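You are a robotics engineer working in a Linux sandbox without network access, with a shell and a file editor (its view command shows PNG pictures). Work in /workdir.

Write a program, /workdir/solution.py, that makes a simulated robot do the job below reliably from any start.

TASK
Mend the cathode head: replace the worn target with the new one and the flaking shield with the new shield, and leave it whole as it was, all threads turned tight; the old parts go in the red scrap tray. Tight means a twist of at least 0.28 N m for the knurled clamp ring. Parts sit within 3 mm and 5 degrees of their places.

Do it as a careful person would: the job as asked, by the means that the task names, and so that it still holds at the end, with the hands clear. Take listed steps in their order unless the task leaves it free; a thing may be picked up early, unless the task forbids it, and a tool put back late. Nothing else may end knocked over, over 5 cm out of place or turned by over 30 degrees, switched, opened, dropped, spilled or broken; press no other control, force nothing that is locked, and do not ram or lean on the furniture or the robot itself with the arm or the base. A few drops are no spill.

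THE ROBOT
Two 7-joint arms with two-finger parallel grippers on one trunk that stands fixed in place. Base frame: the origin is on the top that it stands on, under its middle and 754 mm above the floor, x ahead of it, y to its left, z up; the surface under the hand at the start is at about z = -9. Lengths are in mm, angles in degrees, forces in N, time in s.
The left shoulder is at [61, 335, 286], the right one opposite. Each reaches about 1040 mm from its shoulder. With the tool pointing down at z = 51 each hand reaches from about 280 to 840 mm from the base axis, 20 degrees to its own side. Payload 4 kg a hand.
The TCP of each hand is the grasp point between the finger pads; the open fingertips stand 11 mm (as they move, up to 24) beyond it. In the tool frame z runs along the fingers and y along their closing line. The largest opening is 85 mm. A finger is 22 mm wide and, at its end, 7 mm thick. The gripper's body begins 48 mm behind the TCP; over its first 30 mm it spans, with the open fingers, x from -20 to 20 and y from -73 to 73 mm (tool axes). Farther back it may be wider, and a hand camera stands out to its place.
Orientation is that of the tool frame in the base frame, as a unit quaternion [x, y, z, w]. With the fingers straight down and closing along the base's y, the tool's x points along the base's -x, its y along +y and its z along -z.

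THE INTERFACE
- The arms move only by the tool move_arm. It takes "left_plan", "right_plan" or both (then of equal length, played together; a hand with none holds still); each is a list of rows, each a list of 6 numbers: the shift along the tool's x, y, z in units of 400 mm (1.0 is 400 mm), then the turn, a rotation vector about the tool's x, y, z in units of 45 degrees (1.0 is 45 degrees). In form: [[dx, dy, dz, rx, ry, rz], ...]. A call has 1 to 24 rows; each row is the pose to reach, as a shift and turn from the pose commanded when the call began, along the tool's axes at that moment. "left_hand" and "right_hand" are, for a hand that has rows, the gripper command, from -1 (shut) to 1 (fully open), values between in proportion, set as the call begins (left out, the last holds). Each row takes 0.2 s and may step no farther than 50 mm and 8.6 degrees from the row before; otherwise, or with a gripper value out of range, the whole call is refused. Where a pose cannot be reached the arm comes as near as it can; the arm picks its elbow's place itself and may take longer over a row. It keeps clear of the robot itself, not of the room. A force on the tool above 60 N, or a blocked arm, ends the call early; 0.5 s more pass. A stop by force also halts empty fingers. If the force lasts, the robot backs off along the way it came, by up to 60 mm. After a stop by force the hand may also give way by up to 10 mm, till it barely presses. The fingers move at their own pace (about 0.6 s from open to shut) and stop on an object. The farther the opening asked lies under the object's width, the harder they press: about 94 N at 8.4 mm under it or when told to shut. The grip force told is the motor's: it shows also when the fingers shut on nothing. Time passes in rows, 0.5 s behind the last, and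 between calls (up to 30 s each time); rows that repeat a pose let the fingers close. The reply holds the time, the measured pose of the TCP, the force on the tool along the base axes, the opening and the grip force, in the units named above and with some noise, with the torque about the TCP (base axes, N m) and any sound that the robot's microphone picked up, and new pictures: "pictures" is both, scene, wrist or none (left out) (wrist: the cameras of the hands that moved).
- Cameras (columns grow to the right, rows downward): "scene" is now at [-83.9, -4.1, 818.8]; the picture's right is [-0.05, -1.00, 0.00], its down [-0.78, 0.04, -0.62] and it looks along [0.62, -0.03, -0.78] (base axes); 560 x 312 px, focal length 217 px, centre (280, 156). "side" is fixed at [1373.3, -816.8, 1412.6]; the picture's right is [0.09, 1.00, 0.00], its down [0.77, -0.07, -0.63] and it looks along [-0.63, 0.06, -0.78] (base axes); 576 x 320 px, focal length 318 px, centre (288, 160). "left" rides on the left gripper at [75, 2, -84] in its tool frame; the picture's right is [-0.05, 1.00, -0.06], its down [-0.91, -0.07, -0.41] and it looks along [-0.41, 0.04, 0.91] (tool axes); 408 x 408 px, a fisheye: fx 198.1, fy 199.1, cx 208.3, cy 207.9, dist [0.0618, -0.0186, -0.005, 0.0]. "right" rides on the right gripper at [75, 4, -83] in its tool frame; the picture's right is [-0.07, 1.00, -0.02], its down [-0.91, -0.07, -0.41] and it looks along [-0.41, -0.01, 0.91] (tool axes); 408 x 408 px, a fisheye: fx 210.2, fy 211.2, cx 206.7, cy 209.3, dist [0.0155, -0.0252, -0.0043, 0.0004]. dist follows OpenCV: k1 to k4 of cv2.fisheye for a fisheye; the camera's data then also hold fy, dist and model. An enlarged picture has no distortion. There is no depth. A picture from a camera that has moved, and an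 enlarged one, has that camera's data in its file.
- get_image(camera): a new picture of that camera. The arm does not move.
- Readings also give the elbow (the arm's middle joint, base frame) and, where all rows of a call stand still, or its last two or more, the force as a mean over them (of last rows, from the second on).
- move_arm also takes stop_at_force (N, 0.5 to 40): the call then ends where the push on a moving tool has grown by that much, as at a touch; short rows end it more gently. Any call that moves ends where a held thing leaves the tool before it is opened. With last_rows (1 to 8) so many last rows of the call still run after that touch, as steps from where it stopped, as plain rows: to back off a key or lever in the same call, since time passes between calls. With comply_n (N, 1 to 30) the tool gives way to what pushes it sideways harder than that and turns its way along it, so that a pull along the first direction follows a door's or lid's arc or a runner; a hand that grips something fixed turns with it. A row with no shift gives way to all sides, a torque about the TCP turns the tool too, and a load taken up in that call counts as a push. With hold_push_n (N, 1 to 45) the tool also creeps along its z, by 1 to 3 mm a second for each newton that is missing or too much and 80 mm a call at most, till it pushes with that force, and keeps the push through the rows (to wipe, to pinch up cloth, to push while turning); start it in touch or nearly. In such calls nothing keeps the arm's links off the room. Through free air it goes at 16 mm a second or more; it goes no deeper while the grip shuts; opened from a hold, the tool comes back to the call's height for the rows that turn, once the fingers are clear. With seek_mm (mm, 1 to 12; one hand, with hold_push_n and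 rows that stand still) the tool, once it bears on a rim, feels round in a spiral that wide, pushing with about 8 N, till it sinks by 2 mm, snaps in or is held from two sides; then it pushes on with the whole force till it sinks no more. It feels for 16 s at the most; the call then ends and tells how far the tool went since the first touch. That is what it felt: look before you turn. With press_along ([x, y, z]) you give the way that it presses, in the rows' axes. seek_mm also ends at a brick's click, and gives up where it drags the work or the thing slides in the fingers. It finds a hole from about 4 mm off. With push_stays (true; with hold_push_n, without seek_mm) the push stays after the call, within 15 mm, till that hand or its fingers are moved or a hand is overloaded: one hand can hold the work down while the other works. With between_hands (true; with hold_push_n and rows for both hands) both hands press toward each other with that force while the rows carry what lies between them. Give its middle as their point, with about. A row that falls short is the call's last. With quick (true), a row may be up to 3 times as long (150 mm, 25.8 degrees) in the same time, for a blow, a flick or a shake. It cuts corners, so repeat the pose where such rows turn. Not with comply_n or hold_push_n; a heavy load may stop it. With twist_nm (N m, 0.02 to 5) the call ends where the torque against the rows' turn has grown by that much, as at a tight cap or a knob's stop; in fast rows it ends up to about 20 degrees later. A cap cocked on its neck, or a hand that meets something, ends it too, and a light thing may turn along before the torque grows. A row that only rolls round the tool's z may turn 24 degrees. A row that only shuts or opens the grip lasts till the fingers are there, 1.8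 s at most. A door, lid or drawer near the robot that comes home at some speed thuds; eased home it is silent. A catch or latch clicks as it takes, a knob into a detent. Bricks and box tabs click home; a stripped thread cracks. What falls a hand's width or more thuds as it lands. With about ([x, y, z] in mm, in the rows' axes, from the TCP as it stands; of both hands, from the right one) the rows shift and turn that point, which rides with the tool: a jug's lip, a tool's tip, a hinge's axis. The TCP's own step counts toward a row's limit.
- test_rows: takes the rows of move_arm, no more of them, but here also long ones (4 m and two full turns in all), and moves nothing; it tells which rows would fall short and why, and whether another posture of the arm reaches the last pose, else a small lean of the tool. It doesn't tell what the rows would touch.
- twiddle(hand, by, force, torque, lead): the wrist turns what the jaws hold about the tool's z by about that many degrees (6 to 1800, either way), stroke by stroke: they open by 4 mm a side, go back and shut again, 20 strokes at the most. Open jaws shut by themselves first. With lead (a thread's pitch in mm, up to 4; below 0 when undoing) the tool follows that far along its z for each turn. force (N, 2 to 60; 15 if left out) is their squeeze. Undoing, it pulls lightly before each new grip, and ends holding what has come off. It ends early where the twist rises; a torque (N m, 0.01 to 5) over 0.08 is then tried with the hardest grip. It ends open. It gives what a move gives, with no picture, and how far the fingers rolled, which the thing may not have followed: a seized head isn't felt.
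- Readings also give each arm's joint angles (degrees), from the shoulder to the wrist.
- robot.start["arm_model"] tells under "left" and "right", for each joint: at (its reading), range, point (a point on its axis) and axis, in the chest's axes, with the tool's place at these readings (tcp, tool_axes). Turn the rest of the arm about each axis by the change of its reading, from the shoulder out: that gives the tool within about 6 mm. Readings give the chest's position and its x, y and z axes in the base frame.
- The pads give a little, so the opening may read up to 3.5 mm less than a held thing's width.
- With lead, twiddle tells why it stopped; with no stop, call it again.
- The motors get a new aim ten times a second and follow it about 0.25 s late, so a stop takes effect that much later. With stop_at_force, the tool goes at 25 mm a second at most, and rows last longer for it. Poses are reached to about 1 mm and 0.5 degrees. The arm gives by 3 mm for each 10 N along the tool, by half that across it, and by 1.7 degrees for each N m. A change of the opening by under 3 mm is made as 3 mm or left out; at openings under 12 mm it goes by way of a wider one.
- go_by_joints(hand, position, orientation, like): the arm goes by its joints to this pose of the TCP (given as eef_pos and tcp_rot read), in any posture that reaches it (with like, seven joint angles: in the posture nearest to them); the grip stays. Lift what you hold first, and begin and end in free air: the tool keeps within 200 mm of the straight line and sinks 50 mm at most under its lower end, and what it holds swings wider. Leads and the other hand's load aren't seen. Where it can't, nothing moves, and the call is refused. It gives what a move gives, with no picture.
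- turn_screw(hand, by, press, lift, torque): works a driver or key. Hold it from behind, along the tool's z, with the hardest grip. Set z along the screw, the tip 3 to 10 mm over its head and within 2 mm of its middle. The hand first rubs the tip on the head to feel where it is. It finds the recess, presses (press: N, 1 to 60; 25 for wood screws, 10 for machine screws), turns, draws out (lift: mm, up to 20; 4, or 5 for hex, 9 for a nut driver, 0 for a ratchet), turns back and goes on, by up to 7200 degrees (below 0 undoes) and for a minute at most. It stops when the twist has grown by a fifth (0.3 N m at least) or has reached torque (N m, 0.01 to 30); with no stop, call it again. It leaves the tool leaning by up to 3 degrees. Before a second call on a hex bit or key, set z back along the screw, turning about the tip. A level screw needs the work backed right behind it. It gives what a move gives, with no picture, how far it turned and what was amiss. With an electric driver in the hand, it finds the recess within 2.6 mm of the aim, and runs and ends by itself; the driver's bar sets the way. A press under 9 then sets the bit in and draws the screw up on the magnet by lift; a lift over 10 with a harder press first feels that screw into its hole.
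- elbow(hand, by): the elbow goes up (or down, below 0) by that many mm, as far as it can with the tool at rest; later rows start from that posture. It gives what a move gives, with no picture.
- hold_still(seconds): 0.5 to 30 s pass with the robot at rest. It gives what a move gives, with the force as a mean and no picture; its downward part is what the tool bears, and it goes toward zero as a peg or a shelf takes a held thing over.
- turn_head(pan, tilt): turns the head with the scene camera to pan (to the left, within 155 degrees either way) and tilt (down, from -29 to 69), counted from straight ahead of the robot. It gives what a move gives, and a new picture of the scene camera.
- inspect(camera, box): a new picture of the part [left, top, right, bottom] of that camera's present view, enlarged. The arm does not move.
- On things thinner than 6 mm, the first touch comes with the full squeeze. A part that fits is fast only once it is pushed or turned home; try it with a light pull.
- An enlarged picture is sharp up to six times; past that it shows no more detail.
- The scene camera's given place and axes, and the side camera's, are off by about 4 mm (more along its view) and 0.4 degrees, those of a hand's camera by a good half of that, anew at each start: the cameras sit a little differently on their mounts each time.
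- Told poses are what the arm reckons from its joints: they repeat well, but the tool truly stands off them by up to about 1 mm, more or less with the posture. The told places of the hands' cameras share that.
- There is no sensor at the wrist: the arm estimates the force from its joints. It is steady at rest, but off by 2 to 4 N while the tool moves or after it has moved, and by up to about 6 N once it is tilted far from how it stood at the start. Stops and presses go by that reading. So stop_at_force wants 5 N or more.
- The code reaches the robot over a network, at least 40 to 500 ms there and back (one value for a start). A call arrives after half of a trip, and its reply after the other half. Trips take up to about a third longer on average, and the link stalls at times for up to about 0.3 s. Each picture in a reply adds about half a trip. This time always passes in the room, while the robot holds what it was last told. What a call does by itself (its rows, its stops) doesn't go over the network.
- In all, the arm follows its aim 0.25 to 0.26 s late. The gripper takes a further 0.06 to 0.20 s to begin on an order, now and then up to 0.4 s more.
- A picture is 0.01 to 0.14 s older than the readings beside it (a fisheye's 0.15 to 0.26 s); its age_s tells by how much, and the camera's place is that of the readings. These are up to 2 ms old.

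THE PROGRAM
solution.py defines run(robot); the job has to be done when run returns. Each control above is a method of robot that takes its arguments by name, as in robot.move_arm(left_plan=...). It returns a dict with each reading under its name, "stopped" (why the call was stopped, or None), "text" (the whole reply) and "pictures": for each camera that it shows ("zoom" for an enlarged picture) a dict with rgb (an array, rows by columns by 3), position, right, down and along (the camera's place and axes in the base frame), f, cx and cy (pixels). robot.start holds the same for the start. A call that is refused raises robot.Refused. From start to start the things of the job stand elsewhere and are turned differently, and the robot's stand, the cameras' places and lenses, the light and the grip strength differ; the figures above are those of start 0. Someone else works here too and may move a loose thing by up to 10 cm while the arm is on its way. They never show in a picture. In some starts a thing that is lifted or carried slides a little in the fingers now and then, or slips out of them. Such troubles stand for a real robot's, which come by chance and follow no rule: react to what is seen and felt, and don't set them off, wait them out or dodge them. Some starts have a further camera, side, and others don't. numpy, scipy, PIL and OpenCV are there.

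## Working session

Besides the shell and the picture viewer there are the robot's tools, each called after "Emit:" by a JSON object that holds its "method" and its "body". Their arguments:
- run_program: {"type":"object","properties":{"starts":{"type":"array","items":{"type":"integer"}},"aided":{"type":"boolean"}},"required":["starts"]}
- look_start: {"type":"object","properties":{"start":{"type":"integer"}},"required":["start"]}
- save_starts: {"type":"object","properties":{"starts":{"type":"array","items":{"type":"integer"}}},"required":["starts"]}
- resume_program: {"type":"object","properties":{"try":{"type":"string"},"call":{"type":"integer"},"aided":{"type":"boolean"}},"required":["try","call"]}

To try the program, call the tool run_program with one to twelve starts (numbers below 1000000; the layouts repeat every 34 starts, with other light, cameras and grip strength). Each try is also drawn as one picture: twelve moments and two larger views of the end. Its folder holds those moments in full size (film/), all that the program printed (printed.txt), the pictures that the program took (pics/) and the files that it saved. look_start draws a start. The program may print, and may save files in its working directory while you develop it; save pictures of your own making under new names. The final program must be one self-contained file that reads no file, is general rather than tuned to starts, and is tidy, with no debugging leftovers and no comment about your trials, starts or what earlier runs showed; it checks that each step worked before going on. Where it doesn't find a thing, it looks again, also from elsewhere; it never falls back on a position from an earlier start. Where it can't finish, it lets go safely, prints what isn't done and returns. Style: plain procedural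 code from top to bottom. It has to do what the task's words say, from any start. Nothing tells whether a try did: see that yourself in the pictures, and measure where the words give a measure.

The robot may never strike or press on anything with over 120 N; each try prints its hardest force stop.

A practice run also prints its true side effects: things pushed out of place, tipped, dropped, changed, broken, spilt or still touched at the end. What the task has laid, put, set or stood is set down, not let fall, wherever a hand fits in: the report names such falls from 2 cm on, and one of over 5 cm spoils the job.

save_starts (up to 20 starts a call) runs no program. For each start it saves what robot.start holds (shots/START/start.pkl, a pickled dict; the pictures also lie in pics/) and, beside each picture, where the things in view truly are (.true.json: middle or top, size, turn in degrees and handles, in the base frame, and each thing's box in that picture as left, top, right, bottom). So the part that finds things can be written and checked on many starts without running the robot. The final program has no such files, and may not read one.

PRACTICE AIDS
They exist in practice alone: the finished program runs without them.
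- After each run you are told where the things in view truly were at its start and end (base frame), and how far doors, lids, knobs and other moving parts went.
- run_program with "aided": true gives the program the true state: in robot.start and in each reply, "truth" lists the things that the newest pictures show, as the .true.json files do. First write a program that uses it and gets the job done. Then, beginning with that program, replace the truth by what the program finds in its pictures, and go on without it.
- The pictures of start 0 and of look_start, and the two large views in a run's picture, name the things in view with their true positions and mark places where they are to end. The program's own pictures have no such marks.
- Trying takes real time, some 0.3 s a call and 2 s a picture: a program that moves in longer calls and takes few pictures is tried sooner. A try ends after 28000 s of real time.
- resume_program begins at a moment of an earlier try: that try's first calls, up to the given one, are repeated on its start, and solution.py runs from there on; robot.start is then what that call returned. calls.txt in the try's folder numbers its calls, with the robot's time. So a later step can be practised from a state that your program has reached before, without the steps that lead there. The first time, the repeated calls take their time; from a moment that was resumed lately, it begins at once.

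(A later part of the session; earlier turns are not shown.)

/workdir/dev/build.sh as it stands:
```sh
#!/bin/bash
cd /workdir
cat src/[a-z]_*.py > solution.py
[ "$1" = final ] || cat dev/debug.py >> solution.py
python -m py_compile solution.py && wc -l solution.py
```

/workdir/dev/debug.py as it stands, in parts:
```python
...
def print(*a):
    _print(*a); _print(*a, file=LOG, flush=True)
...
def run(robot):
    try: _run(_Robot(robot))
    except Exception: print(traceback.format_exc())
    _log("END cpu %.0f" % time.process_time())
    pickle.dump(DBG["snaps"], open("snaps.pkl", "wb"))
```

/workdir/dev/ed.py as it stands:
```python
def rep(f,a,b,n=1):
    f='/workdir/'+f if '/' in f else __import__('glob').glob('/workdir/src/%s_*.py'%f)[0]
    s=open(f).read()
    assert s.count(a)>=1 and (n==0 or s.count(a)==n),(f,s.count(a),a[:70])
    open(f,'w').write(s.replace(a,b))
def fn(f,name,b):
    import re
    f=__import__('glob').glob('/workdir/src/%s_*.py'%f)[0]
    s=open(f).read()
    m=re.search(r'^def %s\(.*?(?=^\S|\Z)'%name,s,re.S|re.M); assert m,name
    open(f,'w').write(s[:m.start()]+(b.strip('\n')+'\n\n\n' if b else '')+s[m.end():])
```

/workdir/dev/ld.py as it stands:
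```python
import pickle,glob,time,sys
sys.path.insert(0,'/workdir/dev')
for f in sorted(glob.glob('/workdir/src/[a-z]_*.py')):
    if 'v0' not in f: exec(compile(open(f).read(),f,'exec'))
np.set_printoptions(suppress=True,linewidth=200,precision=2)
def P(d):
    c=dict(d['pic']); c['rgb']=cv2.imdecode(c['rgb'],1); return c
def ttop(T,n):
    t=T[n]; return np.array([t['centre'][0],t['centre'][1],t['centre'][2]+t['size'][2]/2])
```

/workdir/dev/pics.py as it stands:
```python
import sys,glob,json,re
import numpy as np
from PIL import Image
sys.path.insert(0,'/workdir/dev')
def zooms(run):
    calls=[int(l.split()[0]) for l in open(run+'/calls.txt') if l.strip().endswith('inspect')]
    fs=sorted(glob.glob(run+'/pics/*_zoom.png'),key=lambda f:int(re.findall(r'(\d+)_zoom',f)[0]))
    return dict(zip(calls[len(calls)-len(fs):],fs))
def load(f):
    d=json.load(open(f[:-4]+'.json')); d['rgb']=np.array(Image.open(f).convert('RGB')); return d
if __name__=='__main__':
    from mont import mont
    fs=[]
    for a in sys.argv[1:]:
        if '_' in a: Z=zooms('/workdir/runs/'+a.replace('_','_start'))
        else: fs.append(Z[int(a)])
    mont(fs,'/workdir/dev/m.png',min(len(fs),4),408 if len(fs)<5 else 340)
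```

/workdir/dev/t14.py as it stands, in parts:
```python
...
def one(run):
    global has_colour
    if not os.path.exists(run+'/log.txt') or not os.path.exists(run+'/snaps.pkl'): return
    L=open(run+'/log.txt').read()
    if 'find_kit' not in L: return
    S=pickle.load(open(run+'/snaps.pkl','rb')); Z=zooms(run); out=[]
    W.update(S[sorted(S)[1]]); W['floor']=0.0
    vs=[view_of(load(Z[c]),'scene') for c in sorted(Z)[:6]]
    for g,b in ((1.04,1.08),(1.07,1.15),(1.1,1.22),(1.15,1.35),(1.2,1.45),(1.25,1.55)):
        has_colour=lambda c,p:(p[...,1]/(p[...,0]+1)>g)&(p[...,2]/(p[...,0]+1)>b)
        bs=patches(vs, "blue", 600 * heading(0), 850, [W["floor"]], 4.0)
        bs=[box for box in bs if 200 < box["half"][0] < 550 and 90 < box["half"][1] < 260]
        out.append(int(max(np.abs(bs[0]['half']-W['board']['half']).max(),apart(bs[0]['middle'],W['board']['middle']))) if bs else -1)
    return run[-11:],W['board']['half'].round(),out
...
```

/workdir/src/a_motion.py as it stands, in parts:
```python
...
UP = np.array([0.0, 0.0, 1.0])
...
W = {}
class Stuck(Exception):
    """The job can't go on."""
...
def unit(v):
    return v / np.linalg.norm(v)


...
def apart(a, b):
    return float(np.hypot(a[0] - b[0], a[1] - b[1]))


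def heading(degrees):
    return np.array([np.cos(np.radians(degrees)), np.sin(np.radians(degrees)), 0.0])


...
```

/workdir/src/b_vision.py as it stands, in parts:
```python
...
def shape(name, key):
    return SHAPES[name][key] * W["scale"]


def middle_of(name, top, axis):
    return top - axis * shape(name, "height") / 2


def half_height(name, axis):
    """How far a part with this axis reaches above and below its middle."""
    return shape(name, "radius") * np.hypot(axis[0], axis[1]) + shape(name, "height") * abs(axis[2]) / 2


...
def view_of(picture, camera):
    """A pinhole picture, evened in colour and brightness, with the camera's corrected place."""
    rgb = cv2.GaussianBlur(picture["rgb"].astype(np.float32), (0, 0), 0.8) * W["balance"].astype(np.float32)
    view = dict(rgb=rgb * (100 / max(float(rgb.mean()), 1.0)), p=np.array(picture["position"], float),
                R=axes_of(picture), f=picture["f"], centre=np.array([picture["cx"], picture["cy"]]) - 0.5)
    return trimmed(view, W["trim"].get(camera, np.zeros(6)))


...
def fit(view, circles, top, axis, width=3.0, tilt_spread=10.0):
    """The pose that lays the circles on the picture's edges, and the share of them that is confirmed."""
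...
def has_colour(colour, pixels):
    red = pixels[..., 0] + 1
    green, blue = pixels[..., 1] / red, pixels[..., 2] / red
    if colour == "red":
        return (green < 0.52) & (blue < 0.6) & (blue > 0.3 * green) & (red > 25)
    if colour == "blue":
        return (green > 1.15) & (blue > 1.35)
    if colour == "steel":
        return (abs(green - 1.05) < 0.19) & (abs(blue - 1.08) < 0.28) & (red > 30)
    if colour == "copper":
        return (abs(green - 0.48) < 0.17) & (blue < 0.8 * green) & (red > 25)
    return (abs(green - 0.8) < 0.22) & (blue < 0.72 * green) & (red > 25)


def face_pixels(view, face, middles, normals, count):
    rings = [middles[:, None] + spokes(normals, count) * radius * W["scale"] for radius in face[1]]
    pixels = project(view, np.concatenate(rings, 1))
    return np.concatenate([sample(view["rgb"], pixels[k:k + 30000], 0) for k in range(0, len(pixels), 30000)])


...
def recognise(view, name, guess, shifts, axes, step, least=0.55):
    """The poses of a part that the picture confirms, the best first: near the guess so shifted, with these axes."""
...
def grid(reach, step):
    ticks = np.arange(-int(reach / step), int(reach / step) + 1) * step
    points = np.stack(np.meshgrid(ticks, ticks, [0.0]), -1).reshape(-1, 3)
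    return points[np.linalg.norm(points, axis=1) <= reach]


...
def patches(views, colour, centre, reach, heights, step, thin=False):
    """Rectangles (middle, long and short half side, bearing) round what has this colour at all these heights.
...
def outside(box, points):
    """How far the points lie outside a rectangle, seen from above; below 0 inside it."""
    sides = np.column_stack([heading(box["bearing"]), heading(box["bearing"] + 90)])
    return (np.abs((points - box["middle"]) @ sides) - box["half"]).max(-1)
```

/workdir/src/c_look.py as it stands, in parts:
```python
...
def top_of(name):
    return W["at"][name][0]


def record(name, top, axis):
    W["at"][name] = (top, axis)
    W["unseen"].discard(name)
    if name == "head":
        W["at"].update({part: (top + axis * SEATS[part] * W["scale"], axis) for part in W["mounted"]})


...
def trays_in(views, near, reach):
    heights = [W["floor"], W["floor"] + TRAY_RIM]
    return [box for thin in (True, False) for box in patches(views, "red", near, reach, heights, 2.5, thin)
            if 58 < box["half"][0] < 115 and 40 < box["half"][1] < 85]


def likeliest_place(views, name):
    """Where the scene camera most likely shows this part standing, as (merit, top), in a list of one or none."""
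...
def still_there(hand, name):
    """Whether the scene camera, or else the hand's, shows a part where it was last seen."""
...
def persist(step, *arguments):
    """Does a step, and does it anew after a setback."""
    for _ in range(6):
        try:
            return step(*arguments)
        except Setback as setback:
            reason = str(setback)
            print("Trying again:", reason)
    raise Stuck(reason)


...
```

```bash
cd /workdir && python - <<'E'
import sys; sys.path.insert(0,'dev')
from ed import *
rep('b','(green > 1.15) & (blue > 1.35)','(green > 1.1) & (blue > 1.24)')
fn('c','find_kit','''
def kit_on(views, board):
    """Records roughly where the head, the tray and the new parts are, if this is the board that bears them."""
    W["board"], heads = board, []
    trays = [tray for tray in trays_in(views, board["middle"], 500) if outside(board, tray["middle"]) < 100]
    if not trays:
        return False
    for W["scale"] in (0.94, 0.98, 1.02, 1.06):
        heads += [(merit, top, W["scale"]) for merit, top in likeliest_place(views, "head")]
    if not heads:
        return False
    W["tray"], (_, top, W["scale"]) = trays[0], max(heads, key=lambda f: f[0])
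    record("head", top, UP)
    for name in ("new target", "new shield"):
        for _, place in likeliest_place(views, name):
            record(name, place, UP)
        W["unseen"].add(name)
    return True


def find_kit():
    for _ in range(4):
        views = survey()
        for board in patches(views, "blue", 600 * heading(0), 850, [W["floor"]], 4.0):
            if 200 < board["half"][0] < 550 and 90 < board["half"][1] < 260 and kit_on(views, board):
                return
    raise Stuck("the head or the scrap tray is nowhere to be seen")
''')
E
cat > dev/t15.py <<'E'
exec(open('/workdir/dev/ld.py').read())
from pics import zooms, load
import re,os,glob,pickle,copy
from multiprocessing import Pool
def one(run):
    global survey
    if not os.path.exists(run+'/log.txt') or not os.path.exists(run+'/snaps.pkl'): return
    L=open(run+'/log.txt').read()
    if 'find_kit' not in L: return
    S=pickle.load(open(run+'/snaps.pkl','rb')); Z=zooms(run); out=[]
    old=S[sorted(S)[1]]; W.clear(); W.update(copy.deepcopy(old)); W['floor']=0.0; W['at']={}; W['unseen']=set()
    vs=[view_of(load(Z[c]),'scene') for c in sorted(Z)[:6]]
    n=[0]
    def survey():
        n[0]+=1
        if n[0]>1: raise Stuck('x')
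        return vs
    try: find_kit()
    except Stuck: return run[-11:],'FAIL'
    return run[-11:],W['board']['half'].round(),round(apart(W['board']['middle'],old['board']['middle'])),[round(apart(top_of(k),old['at'][k][0])) if k in W['at'] and k in old['at'] else 999 for k in ('head','new target','new shield')]
with Pool(4) as p:
    R=[r for r in p.map(one,sorted(glob.glob('/workdir/runs/0[23]*')+glob.glob('/workdir/runs/01[678]*'))) if r]
print(len(R))
for r in R:
    if len(r)<3 or r[2]>8 or max(r[3])>8 or r[1][0]>360: print(*r)
E
time python dev/t15.py
```

```text
62
/016_start0 [331. 140.] 1 [30, 7, 8]
/016_start7 [342. 146.] 1 [20, 6, 9]
018_start16 [347. 143.] 0 [27, 6, 7]
018_start19 [455. 149.] 0 [0, 0, 3]
/018_start3 [343. 142.] 1 [27, 6, 7]
021_start38 [330. 150.] 0 [20, 6, 6]
/025_start7 [342. 146.] 1 [20, 6, 9]
028_start43 [354. 145.] 1 [31, 7, 12]
036_start70 [338. 150.] 1 [32, 7, 11]
036_start71 [343. 142.] 1 [27, 10, 21]
036_start72 [329. 150.] 0 [20, 6, 5]
036_start76 [333. 139.] 94 [2, 2, 1]
real	8m11.986s
user	15m4.044s
sys	0m56.841s
```

```bash
cd /workdir && awk 'length>120{print FILENAME": "FNR": "length": "$0}' src/*.py
```

```text
src/b_vision.py: 141: 125:     return max([fitted] + [fit(view, circles, top + nudge, start, 1.0, tilt_spread) for nudge in nudges], key=lambda f: f[2])
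src/b_vision.py: 160: 122:             scores[some] += (((v * v - u * u) * seen[..., 0] - 2 * u * v * seen[..., 1]) / (u * u + v * v + 1e-9)).mean(1)
src/b_vision.py: 190: 121:     return has_colour(face[0], face_pixels(view, face, middles, normals, count)).mean(1) if len(middles) else np.zeros(0)
src/c_look.py: 106: 122:     middle = [lens["cx"], lens["cy"]] + lens["f"] * unit(q[:2]) * off * np.polyval(np.r_[lens["dist"][::-1], 1], off ** 2)
src/c_look.py: 128: 121:         if any(apart(f[0], top) < 16 for f in recognise(look(), name, (top, axis), grid(15, 3.0), axis[None], 3.0, 0.4)):
src/c_look.py: 167: 122:     """Looks closely wherever a wide picture hints at the part, lying any way up. Its far rim tells which way it leans."""
src/c_look.py: 239: 121:     """Finds the size of the parts and the true place of a hand's camera from the flange's seal, and feels its height."""
src/d_plan.py: 24: 125:             posts.append((middle_of(name, top, axis) + half_height(name, axis) * UP, radius + doubt * (name in W["unseen"])))
src/d_plan.py: 37: 138:     return 60 * (strain > 0) + strain + roll / 12 + max(roll - 135, 0) + max(roll - 165, 0) * 5 + max(8 - room, 0) * 2 + max(-room, 0) * 8
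src/e_handle.py: 167: 121:         if shape(name, "height") > 14 and min(apart(p, top_of(name)) for p in way) < 165 and not still_there(hand, name):
```

```bash
cd /workdir && python - <<'E'
import sys; sys.path.insert(0,'dev')
from ed import *
rep('b','''    return max([fitted] + [fit(view, circles, top + nudge, start, 1.0, tilt_spread) for nudge in nudges], key=lambda f: f[2])''',
'''    fits = [fitted] + [fit(view, circles, top + nudge, start, 1.0, tilt_spread) for nudge in nudges]
    return max(fits, key=lambda f: f[2])''')
rep('b','''            scores[some] += (((v * v - u * u) * seen[..., 0] - 2 * u * v * seen[..., 1]) / (u * u + v * v + 1e-9)).mean(1)''',
'''            agreement = ((v * v - u * u) * seen[..., 0] - 2 * u * v * seen[..., 1]) / (u * u + v * v + 1e-9)
            scores[some] += agreement.mean(1)''')
rep('b','''    return has_colour(face[0], face_pixels(view, face, middles, normals, count)).mean(1) if len(middles) else np.zeros(0)''',
'''    if not len(middles):
        return np.zeros(0)
    return has_colour(face[0], face_pixels(view, face, middles, normals, count)).mean(1)''')
rep('c','''    middle = [lens["cx"], lens["cy"]] + lens["f"] * unit(q[:2]) * off * np.polyval(np.r_[lens["dist"][::-1], 1], off ** 2)''',
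'''    bent = off * np.polyval(np.r_[lens["dist"][::-1], 1], off ** 2)
    middle = [lens["cx"], lens["cy"]] + lens["f"] * bent * unit(q[:2])''')
rep('c','''        if any(apart(f[0], top) < 16 for f in recognise(look(), name, (top, axis), grid(15, 3.0), axis[None], 3.0, 0.4)):''',
'''        found = recognise(look(), name, (top, axis), grid(15, 3.0), axis[None], 3.0, 0.4)
        if any(apart(f[0], top) < 16 for f in found):''')
rep('c','''lying any way up. Its far rim tells which way it leans."""''','''lying any way up. Its far rim tells its lean."""''')
rep('c','''"""Finds the size of the parts and the true place of a hand's camera from the flange's seal, and feels its height."""''','''"""Finds the parts' size and the true place of a hand's camera from the flange's seal, and feels its height."""''')
rep('d','''            posts.append((middle_of(name, top, axis) + half_height(name, axis) * UP, radius + doubt * (name in W["unseen"])))''',
'''            radius += doubt * (name in W["unseen"])
            posts.append((middle_of(name, top, axis) + half_height(name, axis) * UP, radius))''')
rep('d','''    return 60 * (strain > 0) + strain + roll / 12 + max(roll - 135, 0) + max(roll - 165, 0) * 5 + max(8 - room, 0) * 2 + max(-room, 0) * 8''',
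'''    rolling = roll / 12 + max(roll - 135, 0) + 5 * max(roll - 165, 0)
    return 60 * (strain > 0) + strain + rolling + 2 * max(8 - room, 0) + 8 * max(-room, 0)''')
rep('e','''        if shape(name, "height") > 14 and min(apart(p, top_of(name)) for p in way) < 165 and not still_there(hand, name):''',
'''        near = min(apart(p, top_of(name)) for p in way) < 165
        if near and shape(name, "height") > 14 and not still_there(hand, name):''')
rep('g','''    except Setback as setback:
        print("While setting down:", setback)''','''    except (Setback, W["robot"].Refused) as reason:
        print("While setting down:", reason)''')
E
dev/build.sh
```

```text
1462 solution.py
```

Emit:
{"method": "run_program", "body": {"starts": [71,77,78,80,81,82,83,84,85,86,87,88], "aided": true}}

```text
start 71: the program ran to its end; ended at 668 s after 341 calls; force stops 0; side effects: none; picture: runs/037_start71/film.png
truly, at the start (base frame, mm): cathode head middle [652.0, 97.0, 20.0], turned 10.0 degrees; new target middle [701.0, -29.0, 4.0], turned 179.0 degrees; knurled clamp ring middle [652.0, 97.0, 43.0], turned 10.0 degrees; new shield middle [575.0, -53.0, 22.0], turned 23.0 degrees; worn target middle [652.0, 97.0, 46.0], turned 10.0 degrees; flaking shield middle [652.0, 97.0, 37.0], turned 10.0 degrees; scrap tray top [866.0, 76.0, 3.0], turned -162.0 degrees; sputter leaflet middle [694.0, 351.0, 117.0], turned 8.0 degrees; sputter head kit board middle [681.0, 94.0, -5.0], turned 7.0 degrees; blue lab t-shirt middle [186.0, -28.0, 34.0], its own corners (two of the hem, then the upper outer ends) [[278.0, -8.0, -6.0], [178.0, -48.0, -8.0], [249.0, 110.0, 2.0], [262.0, -79.0, -8.0]], the middle of its top edge [72.0, -11.0, -5.0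], 12% lying open
truly, at the end (base frame, mm): cathode head middle [653.0, 95.0, 20.0], turned 10.0 degrees; new target middle [654.0, 95.0, 46.0], turned -173.0 degrees; knurled clamp ring middle [653.0, 95.0, 43.0], turned -140.0 degrees; new shield middle [653.0, 95.0, 37.0], turned 47.0 degrees; worn target middle [810.0, 81.0, 8.0], turned -2.0 degrees; flaking shield middle [909.0, 84.0, 26.0], turned -44.0 degrees; scrap tray top [867.0, 76.0, 3.0], turned -162.0 degrees
Trying again: the flaking shield still holds on to the head
Trying again: the new shield is not in the fingers
The new parts are on and the old ones in the tray. The clamp ring bore 0.81 N m.

start 77: the program ran to its end; ended at 503 s after 261 calls; force stops 0; side effects: none; picture: runs/037_start77/film.png
truly, at the start (base frame, mm): cathode head middle [669.0, 70.0, 27.0], turned -2.0 degrees; new target middle [541.0, 17.0, 12.0], turned 177.0 degrees; new shield middle [500.0, -26.0, 28.0], turned 26.0 degrees; worn target middle [669.0, 70.0, 50.0], turned -2.0 degrees; flaking shield middle [669.0, 70.0, 41.0], turned -2.0 degrees; scrap tray top [908.0, 51.0, 11.0], turned -171.0 degrees; blue lab t-shirt middle [188.0, -22.0, 42.0], its own corners (two of the hem, then the upper outer ends) [[280.0, -3.0, 2.0], [180.0, -42.0, 0.0], [253.0, 115.0, 11.0], [263.0, -73.0, 0.0]], the middle of its top edge [74.0, -3.0, 4.0], 12% lying open; sputter leaflet middle [704.0, 359.0, 135.0], turned 7.0 degrees; sputter head kit board middle [685.0, 93.0, 3.0], turned 7.0 degrees
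truly, at the end (base frame, mm): cathode head middle [670.0, 69.0, 27.0], turned -2.0 degrees; new target middle [670.0, 70.0, 50.0], turned 127.0 degrees; knurled clamp ring middle [670.0, 69.0, 48.0], turned 152.0 degrees; new shield middle [670.0, 69.0, 41.0], turned 41.0 degrees; worn target middle [859.0, 64.0, 16.0], turned -9.0 degrees; flaking shield middle [951.0, 41.0, 32.0], turned -11.0 degrees; scrap tray top [909.0, 51.0, 11.0], turned -171.0 degrees
The new parts are on and the old ones in the tray. The clamp ring bore 0.76 N m.

start 78: the program ran to its end; ended at 556 s after 293 calls; force stops 0; side effects: none; picture: runs/037_start78/film.png
truly, at the start (base frame, mm): cathode head middle [735.0, 141.0, 20.0], turned 16.0 degrees; new target middle [530.0, -33.0, 5.0], turned -80.0 degrees; new shield middle [550.0, 62.0, 21.0], turned 151.0 degrees; flaking shield middle [735.0, 141.0, 35.0], turned 16.0 degrees; scrap tray top [901.0, 180.0, 4.0], turned -154.0 degrees; sputter leaflet middle [628.0, 430.0, 128.0], turned 13.0 degrees; blue lab t-shirt middle [223.0, -6.0, 36.0], its own corners (two of the hem, then the upper outer ends) [[312.0, 25.0, -4.0], [217.0, -26.0, -6.0], [270.0, 139.0, 4.0], [304.0, -47.0, -7.0]], the middle of its top edge [107.0, 0.0, -3.0], 12% lying open; sputter head kit board middle [700.0, 164.0, -4.0], turned 15.0 degrees
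truly, at the end (base frame, mm): cathode head middle [734.0, 141.0, 20.0], turned 16.0 degrees; new target middle [734.0, 141.0, 44.0], turned -58.0 degrees; knurled clamp ring middle [734.0, 141.0, 41.0], turned -56.0 degrees; new shield middle [734.0, 141.0, 35.0], turned 163.0 degrees; worn target middle [854.0, 183.0, 9.0], turned 5.0 degrees; flaking shield middle [938.0, 183.0, 25.0], turned 22.0 degrees; scrap tray top [902.0, 180.0, 4.0], turned -154.0 degrees
Trying again: the clamp ring is not in the fingers
The new parts are on and the old ones in the tray. The clamp ring bore 0.79 N m.

start 80: the program ran to its end; ended at 535 s after 266 calls; force stops 0; side effects: none; picture: runs/037_start80/film.png
truly, at the start (base frame, mm): cathode head middle [706.0, -94.0, 24.0], turned -33.0 degrees; new target middle [458.0, -232.0, 3.0], turned -176.0 degrees; knurled clamp ring middle [706.0, -94.0, 47.0], turned -33.0 degrees; new shield middle [660.0, -275.0, 23.0], turned -75.0 degrees; worn target middle [706.0, -94.0, 50.0], turned -33.0 degrees; flaking shield middle [706.0, -94.0, 40.0], turned -33.0 degrees; scrap tray top [882.0, -218.0, 5.0], turned 169.0 degrees; sputter leaflet middle [668.0, 155.0, 129.0], turned -14.0 degrees; blue lab t-shirt middle [204.0, -75.0, 37.0], its own corners (two of the hem, then the upper outer ends) [[297.0, -87.0, -3.0], [189.0, -91.0, -5.0], [310.0, 34.0, 5.0], [258.0, -148.0, -6.0]], the middle of its top edge [103.0, -19.0, -2.0], 12% lying open; sputter head kit board middle [711.0, -129.0, -3.0], turned -13.0 degrees
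truly, at the end (base frame, mm): cathode head middle [708.0, -94.0, 24.0], turned -33.0 degrees; new target middle [708.0, -94.0, 50.0], turned -154.0 degrees; knurled clamp ring middle [708.0, -94.0, 47.0], turned -93.0 degrees; new shield middle [708.0, -94.0, 40.0], turned -61.0 degrees; worn target middle [834.0, -229.0, 11.0], turned -90.0 degrees; flaking shield middle [918.0, -219.0, 29.0], turned -41.0 degrees; scrap tray top [882.0, -218.0, 5.0], turned 169.0 degrees
The new parts are on and the old ones in the tray. The clamp ring bore 1.15 N m.

start 81: the program ran to its end; ended at 572 s after 278 calls; force stops 0; side effects: none; picture: runs/037_start81/film.png
truly, at the start (base frame, mm): cathode head middle [335.0, -310.0, 21.0], turned -103.0 degrees; new target middle [169.0, -302.0, -2.0], turned 94.0 degrees; knurled clamp ring middle [335.0, -310.0, 43.0], turned -103.0 degrees; new shield middle [199.0, -157.0, 19.0], turned -2.0 degrees; worn target middle [335.0, -310.0, 45.0], turned -103.0 degrees; flaking shield middle [335.0, -310.0, 36.0], turned -103.0 degrees; scrap tray top [364.0, -508.0, 4.0], turned 95.0 degrees; red scrap tray middle [364.0, -508.0, 10.0], turned 95.0 degrees; sputter leaflet middle [638.0, -308.0, 132.0], turned -84.0 degrees; sputter head kit board middle [374.0, -306.0, -4.0], turned -84.0 degrees
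truly, at the end (base frame, mm): cathode head middle [335.0, -310.0, 21.0], turned -103.0 degrees; new target middle [335.0, -310.0, 45.0], turned 83.0 degrees; knurled clamp ring middle [335.0, -310.0, 43.0], turned -157.0 degrees; new shield middle [335.0, -310.0, 36.0], turned -64.0 degrees; worn target middle [339.0, -457.0, 9.0], turned -147.0 degrees; flaking shield middle [380.0, -550.0, 26.0], turned -142.0 degrees; scrap tray top [365.0, -508.0, 4.0], turned 95.0 degrees
The new parts are on and the old ones in the tray. The clamp ring bore 0.78 N m.

start 82: the program ran to its end; ended at 568 s after 308 calls; force stops 0; side effects: none; picture: runs/037_start82/film.png
truly, at the start (base frame, mm): cathode head middle [675.0, -165.0, 28.0], turned -12.0 degrees; new target middle [461.0, -215.0, 12.0], turned -135.0 degrees; knurled clamp ring middle [675.0, -165.0, 52.0], turned -12.0 degrees; new shield middle [458.0, -144.0, 30.0], turned 75.0 degrees; worn target middle [675.0, -165.0, 54.0], turned -12.0 degrees; flaking shield middle [675.0, -165.0, 45.0], turned -12.0 degrees; scrap tray top [881.0, -202.0, 10.0], turned 173.0 degrees; sputter leaflet middle [743.0, 130.0, 126.0], turned -12.0 degrees; sputter head kit board middle [687.0, -128.0, 2.0], turned -11.0 degrees; blue lab t-shirt middle [180.0, -80.0, 42.0], its own corners (two of the hem, then the upper outer ends) [[274.0, -91.0, 2.0], [166.0, -96.0, 0.0], [286.0, 30.0, 10.0], [236.0, -152.0, -1.0]], the middle of its top edge [79.0, -25.0, 3.0], 12% lying open
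truly, at the end (base frame, mm): cathode head middle [676.0, -164.0, 28.0], turned -12.0 degrees; new target middle [676.0, -164.0, 54.0], turned -81.0 degrees; knurled clamp ring middle [676.0, -164.0, 52.0], turned -33.0 degrees; new shield middle [676.0, -164.0, 45.0], turned 63.0 degrees; worn target middle [831.0, -219.0, 16.0], turned -34.0 degrees; flaking shield middle [921.0, -205.0, 34.0], turned -19.0 degrees; scrap tray top [882.0, -201.0, 10.0], turned 173.0 degrees
Trying again: the new target is not in the fingers
Trying again: the clamp ring is not in the fingers
The new parts are on and the old ones in the tray. The clamp ring bore 0.76 N m.

start 83: the program ran to its end; ended at 486 s after 267 calls; force stops 0; side effects: none; picture: runs/037_start83/film.png
truly, at the start (base frame, mm): cathode head middle [306.0, -240.0, 26.0], turned -95.0 degrees; new target middle [308.0, -109.0, 10.0], turned -138.0 degrees; knurled clamp ring middle [306.0, -240.0, 48.0], turned 27.0 degrees; new shield middle [225.0, -124.0, 27.0], turned 157.0 degrees; worn target middle [306.0, -240.0, 50.0], turned -95.0 degrees; flaking shield middle [306.0, -240.0, 42.0], turned -95.0 degrees; scrap tray top [321.0, -411.0, 8.0], turned -80.0 degrees; red scrap tray middle [321.0, -411.0, 14.0], turned -80.0 degrees; sputter head kit board middle [358.0, -213.0, 0.0], turned -89.0 degrees; sputter leaflet middle [621.0, -214.0, 125.0], turned -88.0 degrees
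truly, at the end (base frame, mm): cathode head middle [305.0, -241.0, 26.0], turned -94.0 degrees; new target middle [305.0, -241.0, 50.0], turned -160.0 degrees; knurled clamp ring middle [305.0, -241.0, 48.0], turned -175.0 degrees; new shield middle [305.0, -241.0, 42.0], turned 126.0 degrees; worn target middle [291.0, -371.0, 14.0], turned -155.0 degrees; flaking shield middle [338.0, -444.0, 31.0], turned -139.0 degrees; scrap tray top [322.0, -411.0, 8.0], turned -80.0 degrees
Trying again: the flaking shield is not in the fingers
The new parts are on and the old ones in the tray. The clamp ring bore 0.43 N m.

start 84: the program ran to its end; ended at 664 s after 332 calls; force stops 0; side effects: none; picture: runs/037_start84/film.png
truly, at the start (base frame, mm): cathode head middle [654.0, 79.0, 22.0], turned 9.0 degrees; new target middle [477.0, -104.0, 7.0], turned -84.0 degrees; knurled clamp ring middle [654.0, 79.0, 44.0], turned 9.0 degrees; new shield middle [437.0, -33.0, 24.0], turned -77.0 degrees; worn target middle [654.0, 79.0, 47.0], turned 9.0 degrees; flaking shield middle [654.0, 79.0, 38.0], turned 9.0 degrees; scrap tray top [877.0, 36.0, 5.0], turned -178.0 degrees; sputter leaflet middle [632.0, 328.0, 119.0], turned 6.0 degrees; sputter head kit board middle [665.0, 58.0, -2.0], turned 7.0 degrees; blue lab t-shirt middle [174.0, -33.0, 38.0], its own corners (two of the hem, then the upper outer ends) [[267.0, -17.0, -2.0], [165.0, -53.0, -4.0], [243.0, 103.0, 6.0], [248.0, -86.0, -5.0]], the middle of its top edge [61.0, -10.0, -1.0], 12% lying open
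truly, at the end (base frame, mm): cathode head middle [659.0, 77.0, 22.0], turned 4.0 degrees; new target middle [659.0, 77.0, 47.0], turned -64.0 degrees; knurled clamp ring middle [659.0, 77.0, 44.0], turned -29.0 degrees; new shield middle [659.0, 77.0, 38.0], turned -56.0 degrees; worn target middle [835.0, 57.0, 11.0], turned 55.0 degrees; flaking shield middle [911.0, 26.0, 28.0], turned -45.0 degrees; scrap tray top [878.0, 36.0, 5.0], turned -178.0 degrees
Trying again: the flaking shield still holds on to the head
The new parts are on and the old ones in the tray. The clamp ring bore 0.57 N m.

start 85: the program ran to its end; ended at 798 s after 421 calls; force stops 0; side effects: sputter leaflet on the floor; picture: runs/037_start85/film.png
truly, at the start (base frame, mm): cathode head middle [665.0, 88.0, 22.0], turned -26.0 degrees; new target middle [571.0, -10.0, 7.0], turned -33.0 degrees; knurled clamp ring middle [665.0, 88.0, 44.0], turned -172.0 degrees; new shield middle [472.0, -64.0, 23.0], turned -74.0 degrees; worn target middle [665.0, 88.0, 46.0], turned -26.0 degrees; flaking shield middle [665.0, 88.0, 37.0], turned -26.0 degrees; scrap tray top [886.0, 63.0, 6.0], turned -5.0 degrees; sputter leaflet middle [667.0, 339.0, 127.0], turned 4.0 degrees; blue lab t-shirt middle [187.0, -21.0, 38.0], its own corners (two of the hem, then the upper outer ends) [[280.0, -6.0, -2.0], [178.0, -41.0, -4.0], [257.0, 113.0, 6.0], [260.0, -76.0, -5.0]], the middle of its top edge [74.0, 2.0, -1.0], 12% lying open; sputter head kit board middle [691.0, 79.0, -2.0], turned 5.0 degrees
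truly, at the end (base frame, mm): cathode head middle [665.0, 88.0, 22.0], turned -26.0 degrees; new target middle [470.0, 125.0, 20.0], turned -148.0 degrees; knurled clamp ring middle [559.0, 63.0, 12.0], turned 61.0 degrees; new shield middle [472.0, -64.0, 23.0], turned -74.0 degrees; worn target middle [839.0, 88.0, 11.0], turned 23.0 degrees; flaking shield middle [926.0, 50.0, 28.0], turned -37.0 degrees; scrap tray top [886.0, 63.0, 6.0], turned -5.0 degrees
Trying again: the new target is not in the fingers
Trying again: the new target is not in the fingers
Trying again: the fingers met something on the way to the new target
Trying again: the new target is not in the fingers
Trying again: the new target is not in the fingers
Stopped because the new target is nowhere to be seen. Not done: putting the new target in; putting the clamp ring on; tightening the clamp ring; putting the new shield on; pressing the new shield home; a last look at the flaking shield; a last look at the worn target

start 86: the program ran to its end; ended at 488 s after 254 calls; force stops 0; side effects: none; picture: runs/037_start86/film.png
truly, at the start (base frame, mm): cathode head middle [658.0, 236.0, 21.0], turned 42.0 degrees; new target middle [654.0, 111.0, 5.0], turned 65.0 degrees; knurled clamp ring middle [658.0, 236.0, 44.0], turned 42.0 degrees; new shield middle [568.0, 8.0, 20.0], turned 88.0 degrees; worn target middle [658.0, 236.0, 47.0], turned 42.0 degrees; flaking shield middle [658.0, 236.0, 38.0], turned 42.0 degrees; scrap tray top [885.0, 209.0, 3.0], turned -174.0 degrees; blue lab t-shirt middle [193.0, 27.0, 35.0], its own corners (two of the hem, then the upper outer ends) [[282.0, 57.0, -5.0], [187.0, 6.0, -7.0], [241.0, 171.0, 3.0], [274.0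, -15.0, -8.0]], the middle of its top edge [78.0, 33.0, -4.0], 12% lying open; sputter head kit board middle [678.0, 203.0, -5.0], turned 14.0 degrees
truly, at the end (base frame, mm): cathode head middle [660.0, 236.0, 21.0], turned 42.0 degrees; new target middle [660.0, 236.0, 47.0], turned 76.0 degrees; knurled clamp ring middle [660.0, 236.0, 44.0], turned 24.0 degrees; new shield middle [660.0, 236.0, 38.0], turned 112.0 degrees; worn target middle [839.0, 226.0, 9.0], turned 88.0 degrees; flaking shield middle [923.0, 216.0, 27.0], turned 43.0 degrees; scrap tray top [886.0, 209.0, 3.0], turned -174.0 degrees
The new parts are on and the old ones in the tray. The clamp ring bore 0.77 N m.

start 87: the program ran to its end; ended at 555 s after 263 calls; force stops 0; side effects: none; picture: runs/037_start87/film.png
truly, at the start (base frame, mm): cathode head middle [662.0, -70.0, 19.0], turned -5.0 degrees; new target middle [612.0, -162.0, 4.0], turned -27.0 degrees; knurled clamp ring middle [662.0, -70.0, 41.0], turned -5.0 degrees; new shield middle [561.0, -257.0, 18.0], turned -70.0 degrees; worn target middle [662.0, -70.0, 43.0], turned -5.0 degrees; flaking shield middle [662.0, -70.0, 35.0], turned -5.0 degrees; scrap tray top [850.0, -184.0, 2.0], turned 170.0 degrees; sputter leaflet middle [729.0, 146.0, 116.0], turned -11.0 degrees; sputter head kit board middle [642.0, -105.0, -5.0], turned -9.0 degrees; blue lab t-shirt middle [169.0, -70.0, 34.0], its own corners (two of the hem, then the upper outer ends) [[263.0, -80.0, -6.0], [155.0, -87.0, -8.0], [273.0, 41.0, 2.0], [225.0, -142.0, -8.0]], the middle of its top edge [67.0, -17.0, -5.0], 12% lying open
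truly, at the end (base frame, mm): cathode head middle [663.0, -70.0, 19.0], turned -5.0 degrees; new target middle [662.0, -69.0, 43.0], turned -35.0 degrees; knurled clamp ring middle [663.0, -70.0, 41.0], turned 130.0 degrees; new shield middle [663.0, -70.0, 35.0], turned -56.0 degrees; worn target middle [804.0, -203.0, 8.0], turned -32.0 degrees; flaking shield middle [885.0, -176.0, 24.0], turned -17.0 degrees; scrap tray top [850.0, -186.0, 2.0], turned 171.0 degrees
The new parts are on and the old ones in the tray. The clamp ring bore 0.73 N m.

start 88: the program ran to its end; ended at 547 s after 274 calls; force stops 0; side effects: none; picture: runs/037_start88/film.png
truly, at the start (base frame, mm): cathode head middle [696.0, 38.0, 25.0], turned -23.0 degrees; new target middle [601.0, -121.0, 10.0], turned -116.0 degrees; knurled clamp ring middle [696.0, 38.0, 45.0], turned -23.0 degrees; new shield middle [458.0, -98.0, 26.0], turned 13.0 degrees; worn target middle [696.0, 38.0, 48.0], turned -23.0 degrees; flaking shield middle [696.0, 38.0, 39.0], turned -23.0 degrees; scrap tray top [887.0, -77.0, 9.0], turned 0.0 degrees; sputter leaflet middle [684.0, 268.0, 136.0], turned -2.0 degrees; blue lab t-shirt middle [180.0, -45.0, 41.0], its own corners (two of the hem, then the upper outer ends) [[274.0, -40.0, 1.0], [169.0, -63.0, -1.0], [265.0, 82.0, 10.0], [247.0, -107.0, -1.0]], the middle of its top edge [71.0, -9.0, 3.0], 12% lying open; sputter head kit board middle [691.0, -6.0, 2.0], turned -2.0 degrees
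truly, at the end (base frame, mm): cathode head middle [697.0, 37.0, 25.0], turned -23.0 degrees; new target middle [697.0, 37.0, 48.0], turned -102.0 degrees; knurled clamp ring middle [697.0, 37.0, 45.0], turned -50.0 degrees; new shield middle [697.0, 37.0, 39.0], turned 36.0 degrees; worn target middle [846.0, -57.0, 15.0], turned -39.0 degrees; flaking shield middle [923.0, -89.0, 30.0], turned -23.0 degrees; scrap tray top [887.0, -77.0, 9.0], turned 0.0 degrees
The new parts are on and the old ones in the tray. The clamp ring bore 0.50 N m.
```

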